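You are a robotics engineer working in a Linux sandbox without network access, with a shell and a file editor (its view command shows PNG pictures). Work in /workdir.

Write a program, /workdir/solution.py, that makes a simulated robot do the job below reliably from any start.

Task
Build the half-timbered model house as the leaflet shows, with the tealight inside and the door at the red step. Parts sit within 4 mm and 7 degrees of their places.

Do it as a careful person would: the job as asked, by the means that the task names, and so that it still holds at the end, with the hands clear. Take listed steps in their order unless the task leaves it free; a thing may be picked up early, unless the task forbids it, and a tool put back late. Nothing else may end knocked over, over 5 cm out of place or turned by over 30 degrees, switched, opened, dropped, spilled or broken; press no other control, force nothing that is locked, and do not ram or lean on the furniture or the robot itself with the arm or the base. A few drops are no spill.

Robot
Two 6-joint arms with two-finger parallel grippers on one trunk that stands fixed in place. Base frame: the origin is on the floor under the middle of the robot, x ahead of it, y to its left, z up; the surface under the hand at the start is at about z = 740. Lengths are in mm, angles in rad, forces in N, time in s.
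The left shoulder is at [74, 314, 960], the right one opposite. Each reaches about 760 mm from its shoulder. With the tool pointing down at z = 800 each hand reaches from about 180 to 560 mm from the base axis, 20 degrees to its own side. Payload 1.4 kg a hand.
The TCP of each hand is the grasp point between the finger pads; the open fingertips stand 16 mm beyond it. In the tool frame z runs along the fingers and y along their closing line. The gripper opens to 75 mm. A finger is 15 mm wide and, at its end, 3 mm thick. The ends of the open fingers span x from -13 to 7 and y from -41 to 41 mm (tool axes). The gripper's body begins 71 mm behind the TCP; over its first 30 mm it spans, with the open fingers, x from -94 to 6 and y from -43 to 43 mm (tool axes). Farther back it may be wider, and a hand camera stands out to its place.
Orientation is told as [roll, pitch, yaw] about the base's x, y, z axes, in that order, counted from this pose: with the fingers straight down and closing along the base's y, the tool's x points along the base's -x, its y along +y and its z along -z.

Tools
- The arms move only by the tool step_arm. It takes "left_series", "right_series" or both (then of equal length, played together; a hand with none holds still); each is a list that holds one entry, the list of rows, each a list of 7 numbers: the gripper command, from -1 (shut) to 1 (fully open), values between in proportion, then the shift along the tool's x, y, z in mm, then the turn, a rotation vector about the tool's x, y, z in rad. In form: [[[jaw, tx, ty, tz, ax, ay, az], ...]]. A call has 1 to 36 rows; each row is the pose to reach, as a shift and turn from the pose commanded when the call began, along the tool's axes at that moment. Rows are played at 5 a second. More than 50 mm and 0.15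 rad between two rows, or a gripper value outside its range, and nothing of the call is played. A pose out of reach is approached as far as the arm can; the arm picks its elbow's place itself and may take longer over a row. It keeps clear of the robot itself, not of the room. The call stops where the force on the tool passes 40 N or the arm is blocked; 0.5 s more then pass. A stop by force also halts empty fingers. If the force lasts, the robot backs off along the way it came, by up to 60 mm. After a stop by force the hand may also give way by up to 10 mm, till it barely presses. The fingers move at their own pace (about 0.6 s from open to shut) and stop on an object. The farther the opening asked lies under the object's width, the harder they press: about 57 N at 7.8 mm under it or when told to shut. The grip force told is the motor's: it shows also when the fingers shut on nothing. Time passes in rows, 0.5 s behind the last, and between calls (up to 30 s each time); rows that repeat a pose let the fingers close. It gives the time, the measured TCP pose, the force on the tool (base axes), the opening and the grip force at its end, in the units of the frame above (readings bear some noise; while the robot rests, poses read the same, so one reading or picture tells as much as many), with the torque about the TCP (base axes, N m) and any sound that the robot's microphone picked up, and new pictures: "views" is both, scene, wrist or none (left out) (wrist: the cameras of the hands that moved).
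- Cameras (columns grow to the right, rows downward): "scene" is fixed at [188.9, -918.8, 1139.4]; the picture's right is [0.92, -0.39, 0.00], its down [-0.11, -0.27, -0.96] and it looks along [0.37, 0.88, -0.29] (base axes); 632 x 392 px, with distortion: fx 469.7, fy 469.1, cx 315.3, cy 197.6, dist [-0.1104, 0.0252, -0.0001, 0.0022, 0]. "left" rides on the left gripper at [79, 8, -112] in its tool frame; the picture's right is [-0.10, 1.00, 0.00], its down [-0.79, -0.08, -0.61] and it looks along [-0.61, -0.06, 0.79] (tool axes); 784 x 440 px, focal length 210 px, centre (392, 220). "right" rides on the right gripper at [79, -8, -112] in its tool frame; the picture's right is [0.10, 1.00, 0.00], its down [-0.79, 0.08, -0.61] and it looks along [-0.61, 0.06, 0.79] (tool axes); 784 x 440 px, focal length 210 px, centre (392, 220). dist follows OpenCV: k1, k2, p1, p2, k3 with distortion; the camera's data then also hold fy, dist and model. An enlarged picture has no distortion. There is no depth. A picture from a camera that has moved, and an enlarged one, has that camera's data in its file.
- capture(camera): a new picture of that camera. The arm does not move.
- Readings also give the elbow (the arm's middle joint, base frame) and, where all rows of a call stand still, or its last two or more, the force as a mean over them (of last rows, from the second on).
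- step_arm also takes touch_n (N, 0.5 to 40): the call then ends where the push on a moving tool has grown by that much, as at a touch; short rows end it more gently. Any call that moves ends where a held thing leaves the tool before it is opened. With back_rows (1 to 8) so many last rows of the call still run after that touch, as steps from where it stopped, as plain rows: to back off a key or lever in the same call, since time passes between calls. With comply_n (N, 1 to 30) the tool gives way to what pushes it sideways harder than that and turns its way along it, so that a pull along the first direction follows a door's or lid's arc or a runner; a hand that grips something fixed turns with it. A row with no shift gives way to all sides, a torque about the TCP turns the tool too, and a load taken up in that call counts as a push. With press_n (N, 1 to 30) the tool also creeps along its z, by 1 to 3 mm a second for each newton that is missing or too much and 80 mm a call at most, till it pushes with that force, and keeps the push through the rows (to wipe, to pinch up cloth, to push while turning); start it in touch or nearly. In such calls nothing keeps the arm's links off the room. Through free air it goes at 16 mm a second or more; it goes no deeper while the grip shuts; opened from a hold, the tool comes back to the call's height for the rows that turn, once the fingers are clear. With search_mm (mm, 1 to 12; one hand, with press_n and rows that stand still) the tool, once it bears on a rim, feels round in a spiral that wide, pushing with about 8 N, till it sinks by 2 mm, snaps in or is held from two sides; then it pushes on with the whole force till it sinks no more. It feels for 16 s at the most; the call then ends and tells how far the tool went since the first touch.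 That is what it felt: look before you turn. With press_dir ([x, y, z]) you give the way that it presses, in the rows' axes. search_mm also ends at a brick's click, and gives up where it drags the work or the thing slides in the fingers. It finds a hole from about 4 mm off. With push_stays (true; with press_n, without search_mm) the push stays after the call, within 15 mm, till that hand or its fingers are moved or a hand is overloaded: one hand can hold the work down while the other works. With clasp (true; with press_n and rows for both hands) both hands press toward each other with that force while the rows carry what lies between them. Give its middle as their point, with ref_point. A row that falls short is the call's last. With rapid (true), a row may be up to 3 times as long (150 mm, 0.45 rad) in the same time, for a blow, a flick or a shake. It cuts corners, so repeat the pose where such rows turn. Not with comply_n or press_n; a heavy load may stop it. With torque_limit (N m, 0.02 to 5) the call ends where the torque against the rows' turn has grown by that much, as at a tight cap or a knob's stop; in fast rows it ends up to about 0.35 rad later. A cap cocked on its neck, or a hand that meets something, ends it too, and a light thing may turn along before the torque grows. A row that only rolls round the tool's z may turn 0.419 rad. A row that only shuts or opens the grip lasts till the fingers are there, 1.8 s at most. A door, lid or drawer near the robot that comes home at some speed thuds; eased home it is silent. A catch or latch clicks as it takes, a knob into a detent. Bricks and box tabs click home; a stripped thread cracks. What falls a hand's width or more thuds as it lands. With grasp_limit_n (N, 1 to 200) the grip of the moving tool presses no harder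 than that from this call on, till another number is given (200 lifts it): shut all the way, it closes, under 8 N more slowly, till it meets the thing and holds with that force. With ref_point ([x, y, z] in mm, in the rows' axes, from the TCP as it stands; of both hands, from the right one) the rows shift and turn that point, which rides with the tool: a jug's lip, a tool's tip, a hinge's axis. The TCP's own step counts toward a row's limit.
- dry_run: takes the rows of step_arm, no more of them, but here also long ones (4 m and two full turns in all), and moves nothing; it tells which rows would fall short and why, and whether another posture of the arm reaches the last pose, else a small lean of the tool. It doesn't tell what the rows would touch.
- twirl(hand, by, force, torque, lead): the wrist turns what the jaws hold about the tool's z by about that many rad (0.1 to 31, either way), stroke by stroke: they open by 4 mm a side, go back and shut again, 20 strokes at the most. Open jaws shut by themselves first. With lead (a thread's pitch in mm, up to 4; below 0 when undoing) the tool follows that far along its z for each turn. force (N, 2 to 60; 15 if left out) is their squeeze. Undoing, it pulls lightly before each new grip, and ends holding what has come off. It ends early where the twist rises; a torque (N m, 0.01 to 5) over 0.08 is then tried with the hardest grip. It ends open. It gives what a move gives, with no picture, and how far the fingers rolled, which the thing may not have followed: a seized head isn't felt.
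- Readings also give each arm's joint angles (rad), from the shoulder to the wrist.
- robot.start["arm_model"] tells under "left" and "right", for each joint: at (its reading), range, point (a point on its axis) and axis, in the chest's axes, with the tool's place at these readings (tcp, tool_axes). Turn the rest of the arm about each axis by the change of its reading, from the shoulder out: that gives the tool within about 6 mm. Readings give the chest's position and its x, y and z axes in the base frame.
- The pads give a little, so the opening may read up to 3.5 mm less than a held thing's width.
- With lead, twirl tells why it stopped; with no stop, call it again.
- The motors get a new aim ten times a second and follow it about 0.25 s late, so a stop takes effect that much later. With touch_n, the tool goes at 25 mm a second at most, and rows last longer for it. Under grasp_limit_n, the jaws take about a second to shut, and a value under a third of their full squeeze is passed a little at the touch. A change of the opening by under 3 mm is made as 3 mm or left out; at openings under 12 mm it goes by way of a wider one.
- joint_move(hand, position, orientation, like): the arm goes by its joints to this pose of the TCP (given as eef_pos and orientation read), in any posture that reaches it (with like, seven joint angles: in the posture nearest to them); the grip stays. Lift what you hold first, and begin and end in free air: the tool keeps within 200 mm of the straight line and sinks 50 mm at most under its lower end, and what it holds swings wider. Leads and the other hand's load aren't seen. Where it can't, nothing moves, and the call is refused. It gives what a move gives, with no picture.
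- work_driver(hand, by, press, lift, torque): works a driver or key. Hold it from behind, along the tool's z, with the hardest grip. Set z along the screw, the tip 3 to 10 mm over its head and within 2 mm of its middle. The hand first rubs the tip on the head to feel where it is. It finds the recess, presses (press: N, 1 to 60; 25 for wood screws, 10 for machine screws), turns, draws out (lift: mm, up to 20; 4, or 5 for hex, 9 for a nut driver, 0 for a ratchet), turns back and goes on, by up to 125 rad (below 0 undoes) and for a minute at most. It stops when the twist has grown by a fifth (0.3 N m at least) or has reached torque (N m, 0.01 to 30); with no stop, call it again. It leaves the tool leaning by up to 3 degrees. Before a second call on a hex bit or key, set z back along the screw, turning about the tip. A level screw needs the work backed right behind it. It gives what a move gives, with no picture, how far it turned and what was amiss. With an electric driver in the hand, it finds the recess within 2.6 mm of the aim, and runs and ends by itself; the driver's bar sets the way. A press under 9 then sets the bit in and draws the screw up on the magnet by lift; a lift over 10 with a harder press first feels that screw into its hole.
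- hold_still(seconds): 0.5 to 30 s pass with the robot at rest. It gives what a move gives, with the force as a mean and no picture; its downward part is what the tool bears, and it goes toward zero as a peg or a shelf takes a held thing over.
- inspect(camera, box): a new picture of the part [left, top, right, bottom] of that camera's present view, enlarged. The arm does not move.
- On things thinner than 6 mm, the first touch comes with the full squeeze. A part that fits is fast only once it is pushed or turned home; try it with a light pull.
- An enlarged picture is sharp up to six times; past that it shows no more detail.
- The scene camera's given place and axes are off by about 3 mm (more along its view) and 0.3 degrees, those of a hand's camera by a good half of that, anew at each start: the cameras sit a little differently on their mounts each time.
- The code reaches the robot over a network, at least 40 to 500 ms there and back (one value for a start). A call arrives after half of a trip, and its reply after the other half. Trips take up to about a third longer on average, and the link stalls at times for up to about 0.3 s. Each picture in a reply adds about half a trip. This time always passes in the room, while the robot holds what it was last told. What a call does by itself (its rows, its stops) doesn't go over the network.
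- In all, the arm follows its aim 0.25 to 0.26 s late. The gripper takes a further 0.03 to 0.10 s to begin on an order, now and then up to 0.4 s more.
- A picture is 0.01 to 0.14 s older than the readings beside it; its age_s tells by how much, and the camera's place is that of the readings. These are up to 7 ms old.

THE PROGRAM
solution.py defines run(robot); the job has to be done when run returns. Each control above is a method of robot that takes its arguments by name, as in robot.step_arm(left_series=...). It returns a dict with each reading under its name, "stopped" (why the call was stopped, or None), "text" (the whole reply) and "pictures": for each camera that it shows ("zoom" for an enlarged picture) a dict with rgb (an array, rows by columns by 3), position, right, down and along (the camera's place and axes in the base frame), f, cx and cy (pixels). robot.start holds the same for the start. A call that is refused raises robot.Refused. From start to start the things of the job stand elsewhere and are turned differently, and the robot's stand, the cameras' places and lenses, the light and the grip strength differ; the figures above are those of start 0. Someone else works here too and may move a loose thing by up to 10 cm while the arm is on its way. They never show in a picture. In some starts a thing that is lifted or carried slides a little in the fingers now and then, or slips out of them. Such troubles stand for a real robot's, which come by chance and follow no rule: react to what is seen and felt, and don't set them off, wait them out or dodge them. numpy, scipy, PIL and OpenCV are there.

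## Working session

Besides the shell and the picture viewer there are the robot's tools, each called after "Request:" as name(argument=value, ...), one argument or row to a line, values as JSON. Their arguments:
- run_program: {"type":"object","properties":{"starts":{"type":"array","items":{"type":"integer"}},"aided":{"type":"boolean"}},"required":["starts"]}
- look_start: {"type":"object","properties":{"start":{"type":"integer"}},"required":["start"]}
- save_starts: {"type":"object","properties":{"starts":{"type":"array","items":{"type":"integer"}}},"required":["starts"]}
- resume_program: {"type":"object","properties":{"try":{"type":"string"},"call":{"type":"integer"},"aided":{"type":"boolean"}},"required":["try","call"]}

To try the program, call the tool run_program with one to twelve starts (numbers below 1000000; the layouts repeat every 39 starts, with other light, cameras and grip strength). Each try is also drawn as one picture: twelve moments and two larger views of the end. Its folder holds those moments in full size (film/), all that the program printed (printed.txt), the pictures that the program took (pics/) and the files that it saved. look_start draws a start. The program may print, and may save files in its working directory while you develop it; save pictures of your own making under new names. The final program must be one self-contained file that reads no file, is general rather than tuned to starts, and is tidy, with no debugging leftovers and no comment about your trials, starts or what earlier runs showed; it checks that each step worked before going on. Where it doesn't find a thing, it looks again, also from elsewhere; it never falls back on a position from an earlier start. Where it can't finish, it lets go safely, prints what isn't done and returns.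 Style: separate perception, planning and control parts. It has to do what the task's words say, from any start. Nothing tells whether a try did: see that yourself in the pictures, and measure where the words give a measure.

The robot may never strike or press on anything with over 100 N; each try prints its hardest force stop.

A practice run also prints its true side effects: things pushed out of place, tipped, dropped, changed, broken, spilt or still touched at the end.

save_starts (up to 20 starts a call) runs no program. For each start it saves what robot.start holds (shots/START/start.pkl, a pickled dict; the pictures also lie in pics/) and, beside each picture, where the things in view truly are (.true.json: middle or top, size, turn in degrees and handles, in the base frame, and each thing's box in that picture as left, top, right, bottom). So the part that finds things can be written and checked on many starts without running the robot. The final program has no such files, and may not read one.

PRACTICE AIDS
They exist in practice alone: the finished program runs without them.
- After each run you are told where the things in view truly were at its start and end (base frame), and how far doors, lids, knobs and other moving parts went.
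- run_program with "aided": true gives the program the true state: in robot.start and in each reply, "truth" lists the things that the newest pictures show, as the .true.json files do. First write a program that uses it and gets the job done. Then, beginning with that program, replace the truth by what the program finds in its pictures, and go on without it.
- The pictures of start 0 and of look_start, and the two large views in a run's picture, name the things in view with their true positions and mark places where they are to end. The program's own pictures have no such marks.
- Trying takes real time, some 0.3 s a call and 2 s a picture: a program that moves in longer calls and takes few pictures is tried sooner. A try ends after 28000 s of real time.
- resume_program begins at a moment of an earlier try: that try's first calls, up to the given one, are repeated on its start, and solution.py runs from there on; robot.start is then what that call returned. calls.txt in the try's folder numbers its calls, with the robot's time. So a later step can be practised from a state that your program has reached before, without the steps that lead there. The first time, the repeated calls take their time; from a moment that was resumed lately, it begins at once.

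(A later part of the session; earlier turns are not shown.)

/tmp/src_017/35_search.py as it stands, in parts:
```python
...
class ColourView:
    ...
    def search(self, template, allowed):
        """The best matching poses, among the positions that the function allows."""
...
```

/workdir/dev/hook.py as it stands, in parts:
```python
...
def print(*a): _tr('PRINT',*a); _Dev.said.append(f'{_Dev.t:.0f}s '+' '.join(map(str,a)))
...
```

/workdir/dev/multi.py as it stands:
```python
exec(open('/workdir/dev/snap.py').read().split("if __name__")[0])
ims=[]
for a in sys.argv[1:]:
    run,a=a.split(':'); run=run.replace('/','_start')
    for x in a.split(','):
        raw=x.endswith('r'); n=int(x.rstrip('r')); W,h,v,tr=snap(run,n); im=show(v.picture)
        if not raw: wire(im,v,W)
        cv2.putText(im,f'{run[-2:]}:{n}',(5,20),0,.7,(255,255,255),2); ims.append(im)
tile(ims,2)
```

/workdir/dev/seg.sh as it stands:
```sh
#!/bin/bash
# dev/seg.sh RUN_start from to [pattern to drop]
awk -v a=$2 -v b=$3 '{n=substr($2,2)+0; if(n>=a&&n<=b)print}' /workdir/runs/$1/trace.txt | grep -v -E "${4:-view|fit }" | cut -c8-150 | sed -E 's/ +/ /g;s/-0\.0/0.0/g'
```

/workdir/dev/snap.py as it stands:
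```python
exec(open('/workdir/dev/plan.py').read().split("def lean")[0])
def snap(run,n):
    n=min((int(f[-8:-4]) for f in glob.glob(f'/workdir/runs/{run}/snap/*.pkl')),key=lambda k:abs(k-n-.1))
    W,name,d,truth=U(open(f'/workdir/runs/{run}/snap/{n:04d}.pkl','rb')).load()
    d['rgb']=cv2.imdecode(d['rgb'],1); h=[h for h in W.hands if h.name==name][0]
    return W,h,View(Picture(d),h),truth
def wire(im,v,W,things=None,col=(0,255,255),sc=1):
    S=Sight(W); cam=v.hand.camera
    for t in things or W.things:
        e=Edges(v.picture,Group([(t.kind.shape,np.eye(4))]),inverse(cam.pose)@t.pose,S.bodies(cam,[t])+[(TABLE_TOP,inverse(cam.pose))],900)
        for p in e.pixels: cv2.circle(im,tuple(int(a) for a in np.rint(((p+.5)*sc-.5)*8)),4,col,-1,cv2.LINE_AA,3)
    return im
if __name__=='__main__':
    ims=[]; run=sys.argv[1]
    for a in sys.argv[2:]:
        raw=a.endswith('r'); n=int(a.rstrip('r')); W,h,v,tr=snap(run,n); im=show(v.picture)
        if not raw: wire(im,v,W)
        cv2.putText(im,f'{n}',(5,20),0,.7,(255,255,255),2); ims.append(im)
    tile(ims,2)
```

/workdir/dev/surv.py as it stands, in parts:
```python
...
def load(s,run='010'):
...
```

```bash
cd /workdir && dev/seg.sh 017_start38 84 127 "view|fit " | cut -c1-100 | sed -n '1,16p;28,34p'; dev/seg.sh 017_start38 244 300 "view|fit " | cut -c1-100 | sed -n '1,16p;26,42p'; python3 dev/multi.py 017/38:104,105,263,264
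```

```text
c84 settle miss [-0.5 -0.1 -1.1] [0.3 0.1 0.0] sag [0.0 0.0 0.4]
c85 jaw 0 -> 37.0 grip 9.6
c86 glide miss [0.0 0.2 0.9] w 37.0
c86 SET tealight (379,104,764 y-35) cost 1.5 lean 19 
c87 travel left 3 [377 108 805] w 37.0
c89 work [-0.6 2.0 21.7][0.1 0.9 0.2] seat [0.0 0.0] sd [0.25 0.22 0.22 0.31 0.45 0.54]
c90 settle miss [0.8 0.4 -0.8] [0.1 0.0 0.1] sag [0.0 0.0 0.4]
c92 work [0.6 -0.7 8.0][0.2 0.5 0.0] seat [0.0 0.0] sd [0.20 0.17 0.18 0.20 0.26 0.54]
c93 press 13 to -1.5 f0 [1.7 0.4 3.0][0.0 -0.3 0.3] aim [0.0 0.0] [0.0 0.0] w 37.0
c95 work [2.0 0.1 3.0][0.2 -0.1 0.2] seat [0.0 0.0] sd [0.36 0.15 0.30 0.17 0.28 0.54]
c96 press 13 to -1.5 f0 [1.5 0.0 2.5][0.0 -0.6 -0.1] aim [0.0 0.0] [-0.8 -0.1] w 37.0
c98 work [1.8 0.4 2.5][0.1 -0.5 -0.1] seat [0.0 0.0] sd [0.42 0.15 0.35 0.15 0.27 0.54]
c99 press 13 to -1.5 f0 [0.3 0.6 2.2][0.2 -0.5 0.3] aim [-0.3 0.2] [-1.5 -0.2] w 37.0
c101 work [0.9 0.8 2.0][0.4 -0.5 0.2] seat [0.0 0.0] sd [0.45 0.14 0.37 0.14 0.26 0.54]
c102 press 13 to -1.5 f0 [0.0 1.1 2.3][0.0 -0.4 0.0] aim [0.1 0.3] [-2.0 -0.5] w 37.0
c104 work [-0.5 0.3 3.0][0.0 -0.4 -0.1] seat [0.0 0.0] sd [0.21 0.13 0.18 0.13 0.26 0.54]
c122 work [0.9 0.4 3.3][0.0 -0.2 1.2] seat [0.0 0.0] sd [0.20 0.13 0.17 0.11 0.26 0.54]
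c123 press 13 to -1.5 f0 [0.4 1.3 3.0][0.1 -0.1 0.4] aim [2.1 0.8] [-2.5 -0.1] w 37.0
c125 work [0.8 0.9 3.2][0.1 -0.4 0.4] seat [0.0 0.0] sd [0.20 0.13 0.16 0.11 0.26 0.54]
c126 press 13 to -1.5 f0 [0.5 0.5 2.7][0.3 -0.2 -0.7] aim [0.8 -0.5] [-2.0 -0.1] w 37.0
c127 glide miss [1.4 0.6 0.8] w 37.0
c127 PRINT Setback: the tealight doesn't go into its place.
c127 SET tealight (488,-19,740 y-16) cost 0.1 lean 20 REST
c244 jaw 0 -> 19.1 grip 55.7
c245 glide miss [1.3 0.8 0.7] w 19.1
c245 SET corner post (464,92,764 y115) cost 0.2 lean 10 
c247 travel left 4 [467 92 865] w 19.1
c249 work [0.8 -3.7 34.8][0.0 0.7 0.3] seat [0.0 0.0] sd [0.32 0.27 0.31 0.17 0.28 0.47]
c250 settle miss [1.4 0.3 -2.9] [0.2 -0.2 0.0] sag [0.0 -0.1 0.6]
c252 work [-0.9 -0.4 14.2][-0.2 -0.2 0.0] seat [0.0 0.0] sd [0.20 0.16 0.23 0.13 0.19 0.33]
c253 press 13 to 6.0 f0 [-2.4 -2.2 11.0][-0.4 0.6 0.0] aim [0.0 0.0] [0.0 0.0] w 19.1
c255 work [-2.5 -1.7 11.2][-0.4 0.5 -0.2] seat [0.0 0.0] sd [0.21 0.15 0.23 0.11 0.27 0.28]
c256 press 13 to 6.0 f0 [-0.2 -0.9 9.4][-0.2 0.1 0.2] aim [0.0 0.0] [1.0 0.7] w 19.1
c258 work [-0.2 -0.3 9.0][-0.2 -0.1 0.1] seat [0.0 0.0] sd [0.22 0.15 0.26 0.11 0.29 0.25]
c259 press 13 to 6.0 f0 [-0.6 -1.3 9.7][-0.2 0.1 0.4] aim [-0.3 0.2] [1.1 0.8] w 19.1
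c261 work [-0.9 -0.9 9.8][-0.2 0.0 0.4] seat [0.0 0.0] sd [0.22 0.15 0.25 0.10 0.30 0.23]
c262 press 13 to 6.0 f0 [-0.3 -0.1 8.6][-0.2 0.2 0.2] aim [0.1 0.3] [1.3 1.2] w 19.1
c264 work [0.1 -0.3 8.6][-0.2 0.0 0.2] seat [0.0 0.0] sd [0.22 0.14 0.26 0.10 0.30 0.22]
c265 press 13 to 6.0 f0 [0.5 -0.4 9.0][-0.4 0.2 -0.3] aim [0.8 0.6] [1.3 1.5] w 19.1
c280 press 13 to 6.0 f0 [-0.4 -1.0 9.7][-0.3 0.5 0.9] aim [0.5 -0.5] [2.5 1.1] w 19.1
c282 work [-0.4 -0.7 9.6][-0.3 0.3 0.8] seat [0.0 0.0] sd [0.22 0.14 0.26 0.10 0.30 0.17]
c283 press 13 to 6.0 f0 [2.6 0.2 11.1][-0.5 0.4 0.3] aim [2.1 0.8] [2.5 1.2] w 19.1
c285 work [2.9 -0.1 11.2][-0.5 0.4 0.5] seat [0.0 0.0] sd [0.21 0.14 0.23 0.09 0.29 0.17]
c286 press 13 to 6.0 f0 [1.3 -0.3 10.5][-0.3 0.4 -0.7] aim [0.8 -0.5] [2.2 1.6] w 19.1
c287 glide miss [1.0 -0.1 -1.7] w 19.1
c287 PRINT Setback: the corner post doesn't go into its place.
c287 SET corner post (464,92,764 y115) cost 0.2 lean 10 
c288 travel left 2 [466 90 861] w 19.1
c290 work [-0.3 -1.1 30.4][0.1 -0.2 0.3] seat [0.0 0.0] sd [0.29 0.21 0.27 0.09 0.24 0.17]
c291 settle miss [1.7 -1.6 2.1] [-0.2 -0.3 0.0] sag [-0.1 0.0 0.5]
c293 work [-3.3 0.9 19.0][-0.1 0.4 -0.3] seat [0.0 0.0] sd [0.19 0.13 0.21 0.08 0.17 0.16]
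c294 press 13 to 6.0 f0 [0.2 -0.5 8.3][-0.3 0.1 0.0] aim [0.0 0.0] [0.0 0.0] w 19.1
c295 press 6 to 2.3 f0.0 [-0.3 0.3 4.5][-0.2 0.1 -0.1] aim [0.0 0.0] [0.0 0.0] w 19.1
c296 press 6 to -1.5 f0.0 [0.2 -0.8 2.9][-0.1 0.0 0.2] aim [0.0 0.0] [0.0 0.0] w 19.1
c297 press 6 to -1.5 f1.5 [-0.6 0.8 -0.6][0.0 0.1 -0.1] aim [0.0 0.0] [0.0 0.0] w 19.1
c298 press 6 to -1.5 f1.5 [-0.3 -0.1 -0.4][-0.1 0.0 0.1] aim [0.0 0.0] [0.0 0.0] w 19.1
```

View /workdir/v/m.png

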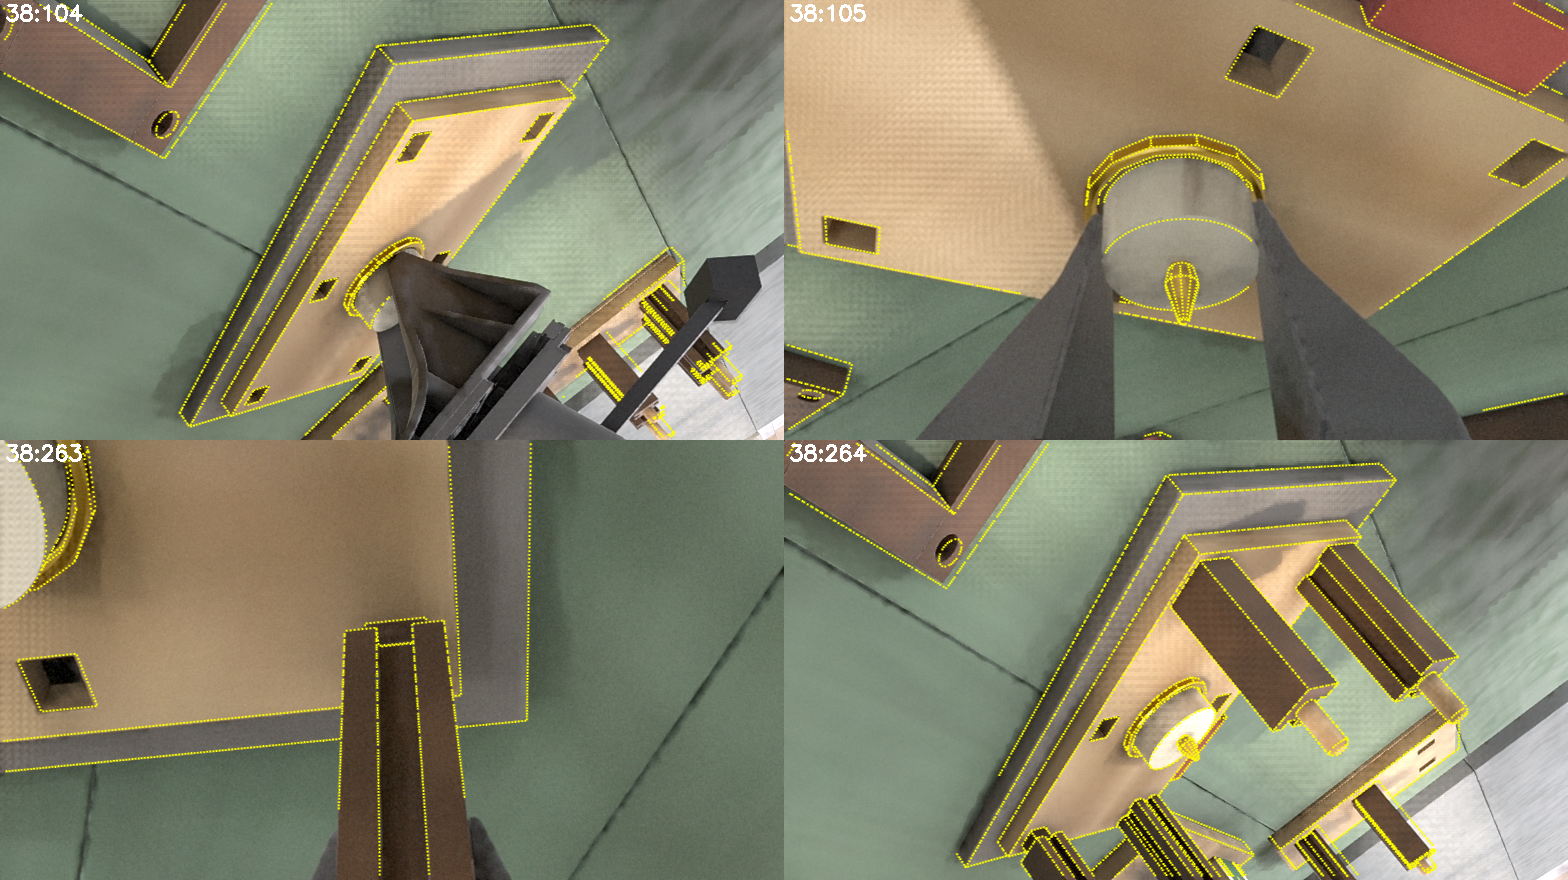

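```bash
cd /workdir && dev/seg.sh 017_start35 104 135 "view|fit pl" | cut -c1-140; dev/seg.sh 017_start35 178 225 "view|fit " | cut -c1-110;  python3 - <<'E'
import pickle
for c in pickle.load(open('/workdir/runs/017_start35/calls.pkl','rb')):
    if c['n'] in(118,): print(c['reply']['text'][:700]); print(repr(c['reply']['stopped']))
E
```

```text
c104 press 6 to -1.5 f3.0 [-0.1 -0.7 2.5][-0.4 -0.2 -0.5] aim [0.0 0.0] [-0.2 1.1] w 19.2
c105 press 6 to -1.5 f1.5 [-0.4 -0.4 2.5][-0.5 -0.1 -0.4] aim [0.0 0.0] [-0.2 1.1] w 19.2
c107 jaw 38 -> 38.2 grip 0.1
c108 glide miss [1.1 -0.6 -0.7] w 38.2
c109 fit corner post q0.78 n221 [0.5 0.0 -3.7][0.5 0.5 -0.2] 
c109 fit corner post q0.78 n223 [0.6 -0.1 -4.0][0.5 0.7 -0.2] wide
c110 fit corner post q0.77 n372 [0.5 0.2 -0.7][0.0 -0.5 1.0] 
c110 DONE corner post [-0.2 0.2 -0.1][0.1 0.0 0.1]
c110 TAKE corner post left (406,432,757 y-87) cost 0.2 lean 10 slack 0 grip [0.0 0.0 60.0] cpu 30
c111 travel left 3 [394 430 890] w 44.2
c112 fit post rack q0.75 n408 [-2.8 1.6 -0.7][0.2 0.5 0.2] 
c112 fit post rack q0.75 n413 [-2.8 1.6 -0.7][0.2 0.5 0.2] wide
c112 fit corner post q0.74 n268 [-0.1 -0.2 -0.1][-0.3 0.1 0.2] 
c113 glide miss [-1.4 -0.6 0.1] w 44.2
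c114 fit post rack q0.78 n301 [-0.4 -0.3 -0.3][0.0 0.1 0.0] 
c114 fit post rack q0.78 n301 [-0.4 -0.3 -0.3][0.0 0.1 0.0] wide
c114 fit corner post q0.77 n275 [0.0 0.2 -0.5][-0.2 0.0 -0.1] 
c115 settle miss [-1.6 0.0 -0.9] [0.3 0.2 0.1] sag [0.1 0.0 0.4]
c116 jaw 0 -> 19.2 grip 55.8
c117 glide miss [1.9 1.0 0.3] w 19.2
c117 SET corner post (451,69,764 y172) cost 0.2 lean 10 
c118 STOPPED stopped in row 6 (left hand): the held thing left the tool; the commanded pose is now the measured one
c118 SOUND ['heard: thud']
c118 PRINT Setback: the left arm stopped: stopped in row 6 (left hand): the held thing left the tool; the commanded pose is now the measured
c118 SEARCH corner post (467,380,906 y-104)
c120 fit corner post q0.08 n217 [1.6 -0.6 0.8][-0.1 0.0 8.6] wide
c120 fit corner post q0.09 n212 [-0.2 2.2 1.0][-0.1 0.1 -4.8] wide
c120 fit corner post q0.23 n92 [-2.4 -18.5 0.2][0.0 0.1 0.2] wide
c122 travel left 3 [403 491 954] w 0.0
c123 fit corner post q0.32 n164 [-2.4 -3.7 0.0][0.0 0.0 7.5] wide
c123 fit corner post q0.13 n383 [2.5 -2.4 0.0][0.2 0.2 -5.8] wide
c123 fit corner post q0.35 n257 [-4.8 8.0 2.6][-0.3 -0.2 -14.2] wide
c124 travel left 2 [345 318 1017] w 74.9
c126 travel right 2 [426 191 944] w 74.9
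c129 travel right 2 [367 -281 986] w 74.9
c130 travel left 2 [376 450 964] w 74.9
c131 fit corner post q0.43 n281 [6.0 0.2 3.5][0.2 0.4 21.4] wide
c131 fit corner post q0.32 n371 [6.2 1.5 1.4][0.2 0.3 -13.3] wide
c131 fit corner post q0.32 n411 [5.8 2.6 3.9][-0.2 0.4 -9.3] wide
c131 FOUND corner post (431,419,751 y-179) up [0.0 0.0 1.0]
c131 TAKE corner post left (454,487,757 y-87) cost 0.2 lean 10 slack 0 grip [0.0 0.0 60.0] cpu 33
c132 travel left 2 [442 486 893] w 43.9
c133 fit post rack q0.70 n505 [-1.3 1.2 -0.3][0.2 0.2 0.1] 
c133 fit post rack q0.70 n505 [-1.3 1.2 -0.3][0.2 0.2 0.1] wide
c133 fit corner post q0.80 n202 [0.1 0.1 -0.4][-0.1 0.0 0.1] 
c134 glide miss [-0.8 0.3 1.0] w 43.9
c135 fit post rack q0.70 n428 [-0.3 0.3 0.1][0.1 0.1 0.0] 
c135 fit post rack q0.70 n429 [-0.3 0.3 0.1][0.1 0.1 0.0] wide
c135 fit corner post q0.78 n203 [0.1 0.3 -0.5][-0.1 0.0 -0.1] 
c178 work [2.8 1.7 10.2][0.2 0.5 0.3] seat [0.0 0.0] sd [0.16 0.43 0.67 0.38 0.08 0.17]
c179 press 13 to 6.0 f0 [0.7 -0.1 9.8][0.1 0.6 -0.7] aim [0.8 -0.5] [2.1 -1.3] w 19.2
c180 glide miss [-0.2 0.5 -3.0] w 19.2
c180 PRINT Setback: the corner post doesn't go into its place.
c180 SET corner post (505,490,757 y-87) cost 0.2 lean 10 REST
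c181 travel left 4 [504 489 859] w 19.2
c182 work [2.7 3.8 35.4][0.7 -0.3 -0.7] seat [0.0 0.0] sd [0.23 0.45 0.67 0.28 0.12 0.19]
c183 settle miss [-0.1 0.4 -0.2] [-0.1 -0.1 0.0] sag [0.0 -0.1 0.6]
c184 work [-0.9 -0.1 18.6][-0.1 0.0 0.0] seat [0.0 0.0] sd [0.19 0.38 0.56 0.19 0.10 0.17]
c185 press 13 to 8.0 f0 [0.2 1.1 8.4][0.1 0.1 0.2] aim [0.0 0.0] [0.0 0.0] w 19.2
c186 press 6 to 2.4 f0.0 [0.8 -0.1 2.8][0.2 0.1 0.0] aim [0.0 0.0] [0.0 0.0] w 19.2
c187 press 6 to -1.5 f0.0 [1.0 0.1 0.1][0.2 -0.3 0.0] aim [0.0 0.0] [0.0 0.0] w 19.2
c188 press 6 to -1.5 f1.5 [0.2 0.7 -1.0][0.3 0.1 -0.1] aim [0.0 0.0] [0.0 0.0] w 19.2
c190 jaw 37 -> 37.2 grip 0.1
c191 glide miss [1.3 0.0 -1.2] w 37.2
c192 DONE corner post [0.6 -0.5 0.0][-0.1 -0.1 -0.1]
c192 TAKE corner post left (504,490,757 y-86) cost 0.2 lean 10 slack 0 grip [0.0 0.0 60.0] cpu 48
c193 travel left 2 [494 487 876] w 44.2
c195 glide miss [-2.7 -0.3 1.8] w 44.2
c197 settle miss [-0.6 0.0 0.8] [-0.1 0.1 0.0] sag [0.0 -0.1 0.5]
c198 jaw 0 -> 19.2 grip 55.9
c199 glide miss [0.3 -0.9 -1.5] w 19.2
c199 SET corner post (450,71,764 y172) cost 0.2 lean 10 
c200 travel left 3 [452 71 866] w 19.2
c202 work [-2.5 0.1 31.3][-0.5 0.1 0.5] seat [0.0 0.0] sd [0.39 0.63 0.75 0.25 0.16 0.42]
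c203 settle miss [3.8 -1.7 2.5] [-0.3 -0.7 -0.1] sag [-0.1 0.0 0.4]
c205 work [-3.0 1.1 21.0][0.3 0.6 -0.4] seat [0.0 0.0] sd [0.15 0.22 0.24 0.19 0.11 0.30]
c206 press 13 to 6.0 f0 [0.2 0.0 7.9][-0.1 0.0 -0.2] aim [0.0 0.0] [0.0 0.0] w 19.2
c207 press 6 to 1.9 f0.0 [0.2 -0.2 2.7][0.1 0.2 -0.1] aim [0.0 0.0] [0.0 0.0] w 19.2
c208 press 6 to -1.5 f0.0 [-0.2 0.5 0.9][0.2 0.2 -0.1] aim [0.0 0.0] [0.0 0.0] w 19.2
c209 press 6 to -1.5 f1.5 [0.0 0.3 0.1][0.1 0.2 0.0] aim [0.0 0.0] [0.0 0.0] w 19.2
c211 jaw 38 -> 38.2 grip 0.0
c212 glide miss [1.5 -0.9 -1.1] w 38.2
c214 DONE corner post [-0.4 -0.2 0.0][-0.1 0.0 0.0]
c214 TAKE corner post left (430,419,751 y-179) cost 1.2 lean 30 slack 0 grip [0.0 0.0 68.0] cpu 53
c214 ROUTE DIP 0
c215 travel left 3 [427 419 863] w 44.2
c216 PRINT Setback: the corner post stands elsewhere now.
c216 TAKE corner post left (414,423,751 y174) cost 0.3 lean 20 slack 0 grip [0.0 0.0 60.0] cpu 54
c217 travel left 3 [393 424 872] w 44.2
c218 PRINT Setback: the corner post isn't where it was.
c218 SEARCH corner post (414,423,751 y174)
c221 travel left 3 [344 533 969] w 44.2
c222 FOUND corner post (424,418,751 y-88) up [0.0 0.0 1.0]
c222 TAKE corner post left (424,418,751 y-88) cost 4.3 lean 30 slack 15 grip [0.0 0.0 68.0] cpu 55
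c223 travel left 3 [420 397 860] w 74.9
c225 glide miss [-1.4 0.2 0.5] w 74.9
time_s: 206.6
left_eef_pos: [451.0, 375.8, 971.3]
left_orientation: [0.053, -0.294, -0.291]
left_force: [-0.1, 0.0, -1.3]
left_moment: [-0.01, 0.0, 0.02]
left_width: 0.0
left_grasp_force: 43.7
left_joint angles: [-0.178, 0.374, 0.0, 1.405, 1.079, 1.485, -0.45]
left_elbow: [173.9, 320.8, 1206.1]
right_eef_pos: [351.8, -284.2, 985.4]
right_orientation: [0.695, -0.36, 0.056]
right_force: [-1.0, 0.7, 0.0]
right_moment: [-0.03, -0.02, -0.01]
right_width: 74.9
right_grasp_force: 0.0
right_joint angles: [-0.3, 0.127, 0.0, 1.792, 1.178, 0.805, -0.468]
right_elbow: [111.2, -316.0, 1222.0]
left joints allow a turn about the tool's z of: [1.571, -2.618]
chest position: [-0.0, 0.1, 960.2]
chest axes: [[
'stopped in row 6 (left hand): the held thing left the tool; the commanded pose is now the measured one'
```

```bash
cd /workdir && python3 - <<'E'
exec(open('/workdir/dev/snap.py').read().split("if __name__")[0])
for n in (114,120,123,131,222):
    W,h,v,tr=snap('017_start35',n)
    print(n,[(t['centre'],t['yaw'],t['tilt']) for t in tr if t['name']=='corner post'])
E
python3 dev/multi.py 017/35:119r,123r,131r,222r
```

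```text
114 [([297.0, 89.0, 810.0], -99.0, 0), ([453.0, 483.0, 803.0], -87.0, 0), ([285.0, 0.0, 810.0], -9.0, 0), ([404.0, 428.0, 803.0], -87.0, 0)]
120 [([297.0, 89.0, 810.0], -99.0, 0), ([452.0, 483.0, 803.0], -87.0, 0), ([285.0, 0.0, 810.0], -9.0, 0), ([419.0, 422.0, 814.0], -91.0, 2)]
123 [([297.0, 89.0, 810.0], -99.0, 0), ([452.0, 483.0, 803.0], -87.0, 0), ([285.0, 0.0, 810.0], -9.0, 0), ([417.0, 420.0, 814.0], -91.0, 1)]
131 [([297.0, 89.0, 810.0], -99.0, 0), ([452.0, 483.0, 803.0], -87.0, 0), ([285.0, 0.0, 810.0], -9.0, 0), ([418.0, 420.0, 814.0], -91.0, 0)]
222 [([297.0, 89.0, 810.0], -99.0, 0), ([445.0, 68.0, 810.0], 172.0, 0), ([285.0, 0.0, 810.0], -9.0, 0), ([416.0, 420.0, 814.0], -91.0, 0)]
```

View /workdir/v/m.png

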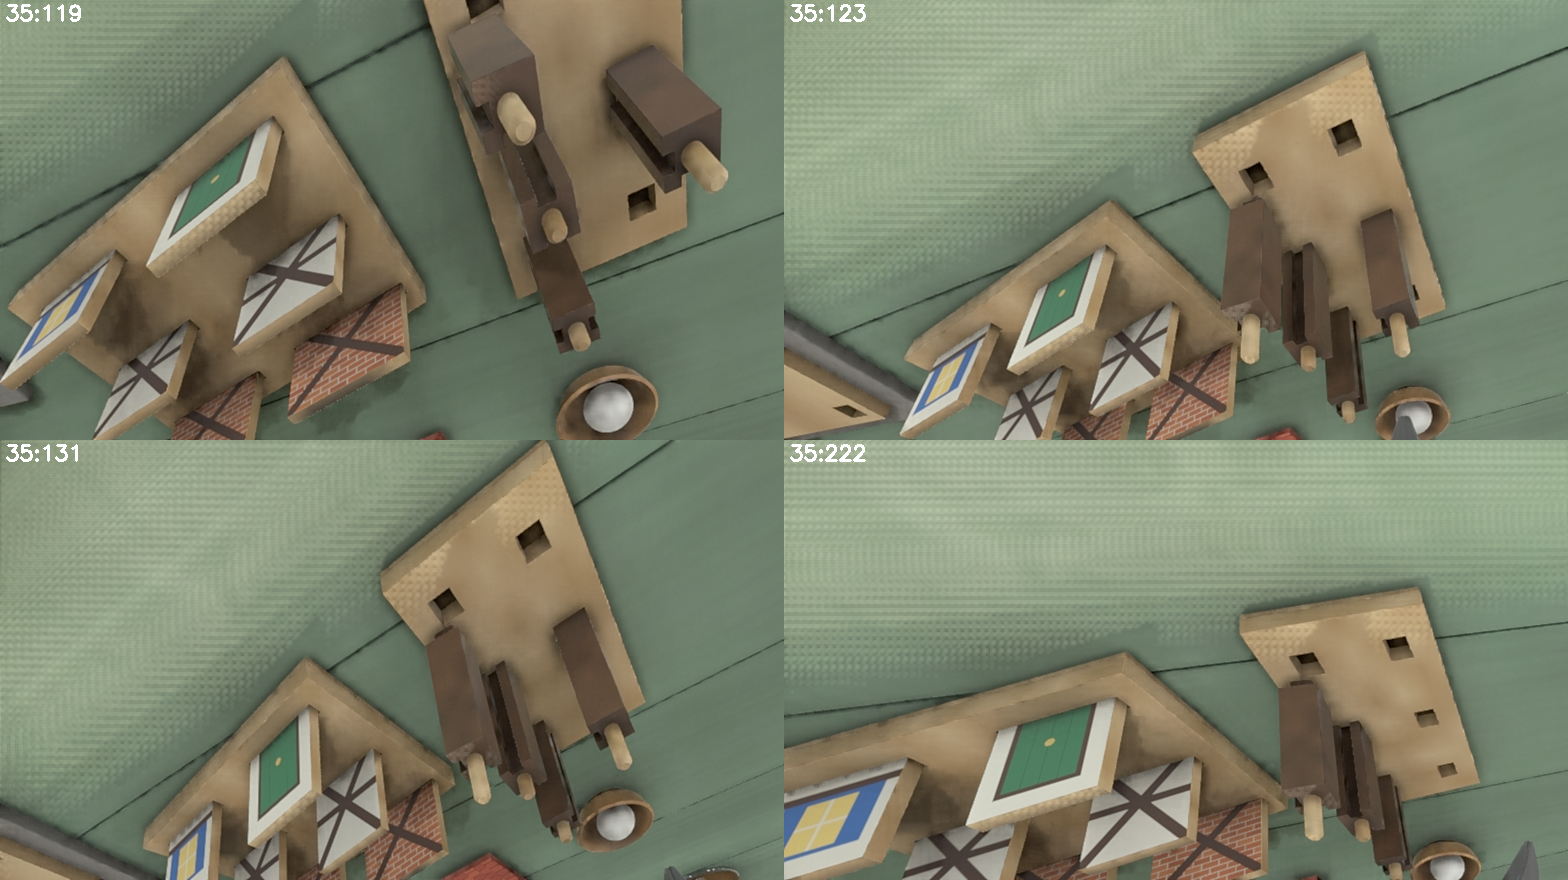

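```bash
cd /workdir && ls runs | sed 's/_start.*//' | uniq -c | tr '\n' ' '; grep -H -E "left the tool|SOUND" runs/*/trace.txt | cut -c1-150; ls runs/017_start35; tail -5 runs/017_start35/calls.txt; python3 - <<'E'
import re,glob
# jumps of a held part in the hand
for f in sorted(glob.glob('/workdir/runs/017_start*/trace.txt')):
    kind=None
    for l in open(f):
        w=l.split()
        if len(w)<3: continue
        if w[2]=='TAKE': k=w[3]; kind=None
        if w[2]=='SET': kind=w[3]; first=True
        if w[2]=='jaw': kind=None
        if w[2]=='fit' and kind and w[3]==kind:
            m=re.search(r'q([\d.]+) n(\d+) \[(.*?)\]\[(.*?)\]',l); t=[float(x) for x in m[3].split()]; r=[float(x) for x in m[4].split()]
            if float(m[1])>0.6 and (max(map(abs,t))>4.5 or max(map(abs,r))>4) and kind not in('ridge','brick','gable'): print(f[-12:-10],l.strip()[7:100])
E
```

```text
      1 002       1 004       1 005       1 006       1 007       1 008       3 009      12 010       2 011       8 012       4 013       2 014      10 015      12 016      12 017 runs/015_start16/trace.txt:  44.1 c20  STOPPED stopped in row 4 (right hand): the held thing left the tool; the commanded pose is now the measured one
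runs/015_start16/trace.txt:  44.1 c20  PRINT the right arm stopped: stopped in row 4 (right hand): the held thing left the tool; the commanded pose is
runs/015_start17/trace.txt:  39.4 c19  STOPPED stopped in row 34 (right hand): the held thing left the tool; the commanded pose is now the measured on
runs/015_start17/trace.txt:  39.4 c19  PRINT the right arm stopped: stopped in row 34 (right hand): the held thing left the tool; the commanded pose i
runs/015_start20/trace.txt:  36.3 c20  STOPPED stopped in row 10 (right hand): the held thing left the tool; the commanded pose is now the measured on
runs/015_start20/trace.txt:  36.3 c20  PRINT the right arm stopped: stopped in row 10 (right hand): the held thing left the tool; the commanded pose i
runs/015_start24/trace.txt:  38.3 c19  STOPPED stopped in row 9 (left hand): the held thing left the tool; the commanded pose is now the measured one
runs/015_start24/trace.txt:  38.3 c19  PRINT the left arm stopped: stopped in row 9 (left hand): the held thing left the tool; the commanded pose is n
runs/015_start24/trace.txt:  44.2 c22  STOPPED stopped in row 6 (left hand): the held thing left the tool; the commanded pose is now the measured one
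runs/015_start24/trace.txt:  44.2 c22  PRINT the left arm stopped: stopped in row 6 (left hand): the held thing left the tool; the commanded pose is n
runs/015_start25/trace.txt:  64.1 c34  STOPPED stopped in row 14 (left hand): the held thing left the tool; the commanded pose is now the measured one
runs/015_start25/trace.txt:  64.1 c34  PRINT the left arm stopped: stopped in row 14 (left hand): the held thing left the tool; the commanded pose is 
runs/017_start35/trace.txt: 206.6 c118 STOPPED stopped in row 6 (left hand): the held thing left the tool; the commanded pose is now the measured one
runs/017_start35/trace.txt: 206.6 c118 SOUND ['heard: thud']
runs/017_start35/trace.txt: 206.6 c118 PRINT Setback: the left arm stopped: stopped in row 6 (left hand): the held thing left the tool; the commanded 
calls.pkl
calls.txt
film
film.png
pics
printed.txt
snap
solution.py
state
trace.txt
world.pkl
737 1298.9 s step_arm
738 1299.1 s inspect
739 1299.8 s inspect
740 1300.1 s inspect
741 1307.9 s step_arm
16 228     fit plaster panel q0.62 n327 [-3.7 0.5 -2.4][0.3 4.7 0.5] wide
16 442     fit window panel q0.61 n266 [3.1 0.4 -7.2][0.5 1.8 0.8] wide
16 449     fit window panel q0.64 n455 [-9.2 0.4 -5.1][0.4 8.7 -0.0] wide
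17 297     fit plaster panel q0.63 n306 [-2.4 0.4 -2.9][0.2 5.0 0.5] wide
17 397     fit window panel q0.65 n270 [3.5 0.3 -5.8][0.3 2.4 0.9] wide
18 384     fit window panel q0.75 n276 [1.0 0.1 -5.1][0.2 2.4 0.7] wide
18 389     fit window panel q0.73 n466 [0.4 -0.2 -4.9][0.2 2.3 -0.1] wide
18 418     fit door panel q0.85 n271 [-0.4 -0.0 -4.6][-0.2 -1.2 0.7] wide
18 c567     fit roof half q0.65 n643 [-0.0 -5.9 0.9][0.0 -0.1 0.3]
18 c567     fit roof half q0.64 n643 [-0.0 -6.0 0.8][-0.1 -0.1 0.4] wide
19 452     fit window panel q0.71 n278 [1.2 0.4 -5.8][0.3 3.0 1.0] wide
19 458     fit window panel q0.69 n435 [-2.8 0.1 -0.5][0.6 6.4 -0.6] wide
19 510     fit timber frame q0.71 n677 [-0.7 0.6 -7.0][2.6 0.4 0.3] wide
19 c672     fit chimney q0.89 n114 [0.1 -0.9 1.7][-7.7 -0.2 0.3] wide
28 146     fit corner post q0.79 n189 [1.1 -0.3 -4.7][-0.2 -0.1 0.3] wide
28 279     fit plaster panel q0.62 n308 [-2.0 -0.2 -5.6][-0.2 -0.7 0.1] wide
28 286     fit plaster panel q0.62 n492 [3.4 0.0 -1.1][-0.1 -4.8 0.0] wide
28 401     fit window panel q0.66 n278 [0.1 0.0 -5.6][0.2 2.8 0.5] wide
28 405     fit window panel q0.67 n482 [-1.2 -0.0 -4.9][0.1 2.5 -0.0] wide
28 408     fit window panel q0.70 n460 [-0.6 -0.0 -5.0][0.1 2.3 0.0] wide
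28 434     fit door panel q0.82 n277 [0.8 -0.2 -6.9][-0.2 -2.0 0.4] wide
28 438     fit door panel q0.90 n428 [-6.1 0.4 -7.3][0.1 0.5 0.2] wide
28 441     fit door panel q0.90 n430 [0.3 0.1 -5.0][-0.0 -2.1 -0.1] wide
35 244     fit corner post q0.72 n123 [-3.9 -0.0 -2.8][-0.0 4.5 0.0] wide
35 503     fit window panel q0.67 n298 [-0.2 0.1 -9.3][0.3 3.4 0.7] wide
35 509     fit window panel q0.67 n482 [-3.4 -0.1 -6.9][0.2 5.1 -0.3] wide
35 512     fit window panel q0.70 n479 [-0.8 0.0 -8.0][0.2 3.3 -0.0] wide
35 537     fit door panel q0.79 n270 [-1.2 -0.2 -8.2][0.3 2.9 -0.3] wide
36 53      fit tealight q0.67 n212 [5.5 0.7 -3.3][-0.5 2.6 -0.0]
37 359     fit window panel q0.66 n280 [4.4 -0.1 -7.4][-0.1 0.6 0.7] wide
37 c694     fit chimney q0.88 n62 [-3.8 0.2 0.2][0.0 5.1 0.1] wide
37 c697     fit chimney q0.93 n110 [-0.6 -0.0 1.3][-0.0 6.7 0.2] wide
38 171     fit corner post q0.61 n206 [0.9 1.0 -4.8][0.6 -3.6 0.1] wide
38 c544     fit door panel q0.71 n259 [3.1 0.1 -1.6][-0.6 -9.3 -0.1] wide
```

```bash
cd /workdir && dev/seg.sh 017_start35 494 516 "view|fit pl" | cut -c1-110; python3 dev/multi.py 017/35:503,504,509,510
```

```text
c494 fit brick panel q0.63 n86 [1.8 -0.1 -1.8][-0.2 -0.1 -0.3] 
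c494 DONE brick panel [-0.9 -0.1 0.1][0.1 -1.0 -0.1]
c494 TAKE window panel left (436,195,744 y-80) cost 0.3 lean 20 slack 0 grip [0.0 0.0 62.0] cpu 117
c495 travel left 3 [434 198 856] w 29.9
c496 fit panel rack q0.74 n557 [3.3 -1.2 -3.3][0.6 -0.1 -0.3] 
c496 fit panel rack q0.74 n562 [3.4 -1.2 -3.2][0.6 0.0 -0.2] wide
c496 fit window panel q0.57 n301 [-0.1 1.2 -0.5][1.0 -0.9 0.1] 
c497 glide miss [-0.7 0.5 -0.6] w 29.9
c498 fit panel rack q0.72 n617 [3.2 0.7 -1.1][0.4 0.0 -0.1] 
c498 fit panel rack q0.72 n617 [3.6 0.7 -1.1][0.4 0.1 -0.1] wide
c498 fit window panel q0.47 n284 [0.1 -0.8 -0.1][-0.8 0.0 -0.3] 
c499 settle miss [0.4 -0.6 -0.5] [-0.1 0.0 0.1] sag [0.0 0.0 0.6]
c500 jaw 0 -> 5.2 grip 56.0
c501 glide miss [1.8 -1.1 0.3] w 4.9
c501 SET window panel (398,-17,764 y-8) cost 0.3 lean 20 
c502 travel left 3 [397 -19 959] w 4.9
c503 fit window panel q0.70 n287 [-0.8 0.3 -2.1][0.2 1.7 0.7] 
c503 fit window panel q0.67 n298 [-0.2 0.1 -9.3][0.3 3.4 0.7] wide
c504 fit window panel q0.83 n384 [0.2 -1.0 0.9][-0.4 -0.7 -0.4] 
c504 work [-2.1 -4.7 123.8][-0.1 0.8 -0.5] seat [0.0 0.0] sd [0.21 0.25 0.23 0.16 0.17 0.18]
c507 settle miss [1.0 -0.2 -0.7] [-0.1 -0.1 0.1] sag [-0.1 0.1 0.5]
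c508 settle miss [-1.1 0.5 -0.5] [0.0 0.1 0.1] sag [-0.1 0.1 0.6]
c509 fit window panel q0.70 n467 [0.4 -0.3 -0.7][-0.1 0.2 -0.4] 
c509 fit window panel q0.67 n482 [-3.4 -0.1 -6.9][0.2 5.1 -0.3] wide
c510 fit window panel q0.85 n373 [-0.6 -0.4 1.1][-0.6 0.2 0.4] 
c510 work [-1.6 -0.2 83.6][0.0 0.3 0.1] seat [0.0 0.0] sd [0.18 0.19 0.21 0.12 0.13 0.13]
c511 press 13 to 73.0 f0 [2.6 -2.4 77.8][-0.4 -0.6 0.1] aim [0.0 0.0] [0.0 0.0] w 4.9
c512 fit window panel q0.73 n452 [0.8 -0.1 -0.9][0.0 0.1 -0.2] 
c512 fit window panel q0.70 n479 [-0.8 0.0 -8.0][0.2 3.3 0.0] wide
c513 fit window panel q0.85 n366 [-0.5 -0.2 0.5][-0.5 0.1 0.2] 
c513 work [3.0 -2.2 77.7][-0.3 -0.4 0.1] seat [0.0 0.0] sd [0.20 0.18 0.21 0.10 0.15 0.11]
c514 press 13 to 73.0 f0 [-0.3 0.5 73.6][-0.1 -0.2 0.2] aim [0.0 0.0] [-1.2 0.9] w 4.9
c515 press 6 to 67.6 f0.0 [-0.5 0.0 69.3][-0.3 -0.1 -0.2] aim [0.0 0.0] [-1.2 0.9] w 4.9
c516 press 6 to 53.3 f0.0 [0.2 0.8 56.3][-0.2 -0.3 0.1] aim [0.0 0.0] [-1.2 0.9] w 4.9
```

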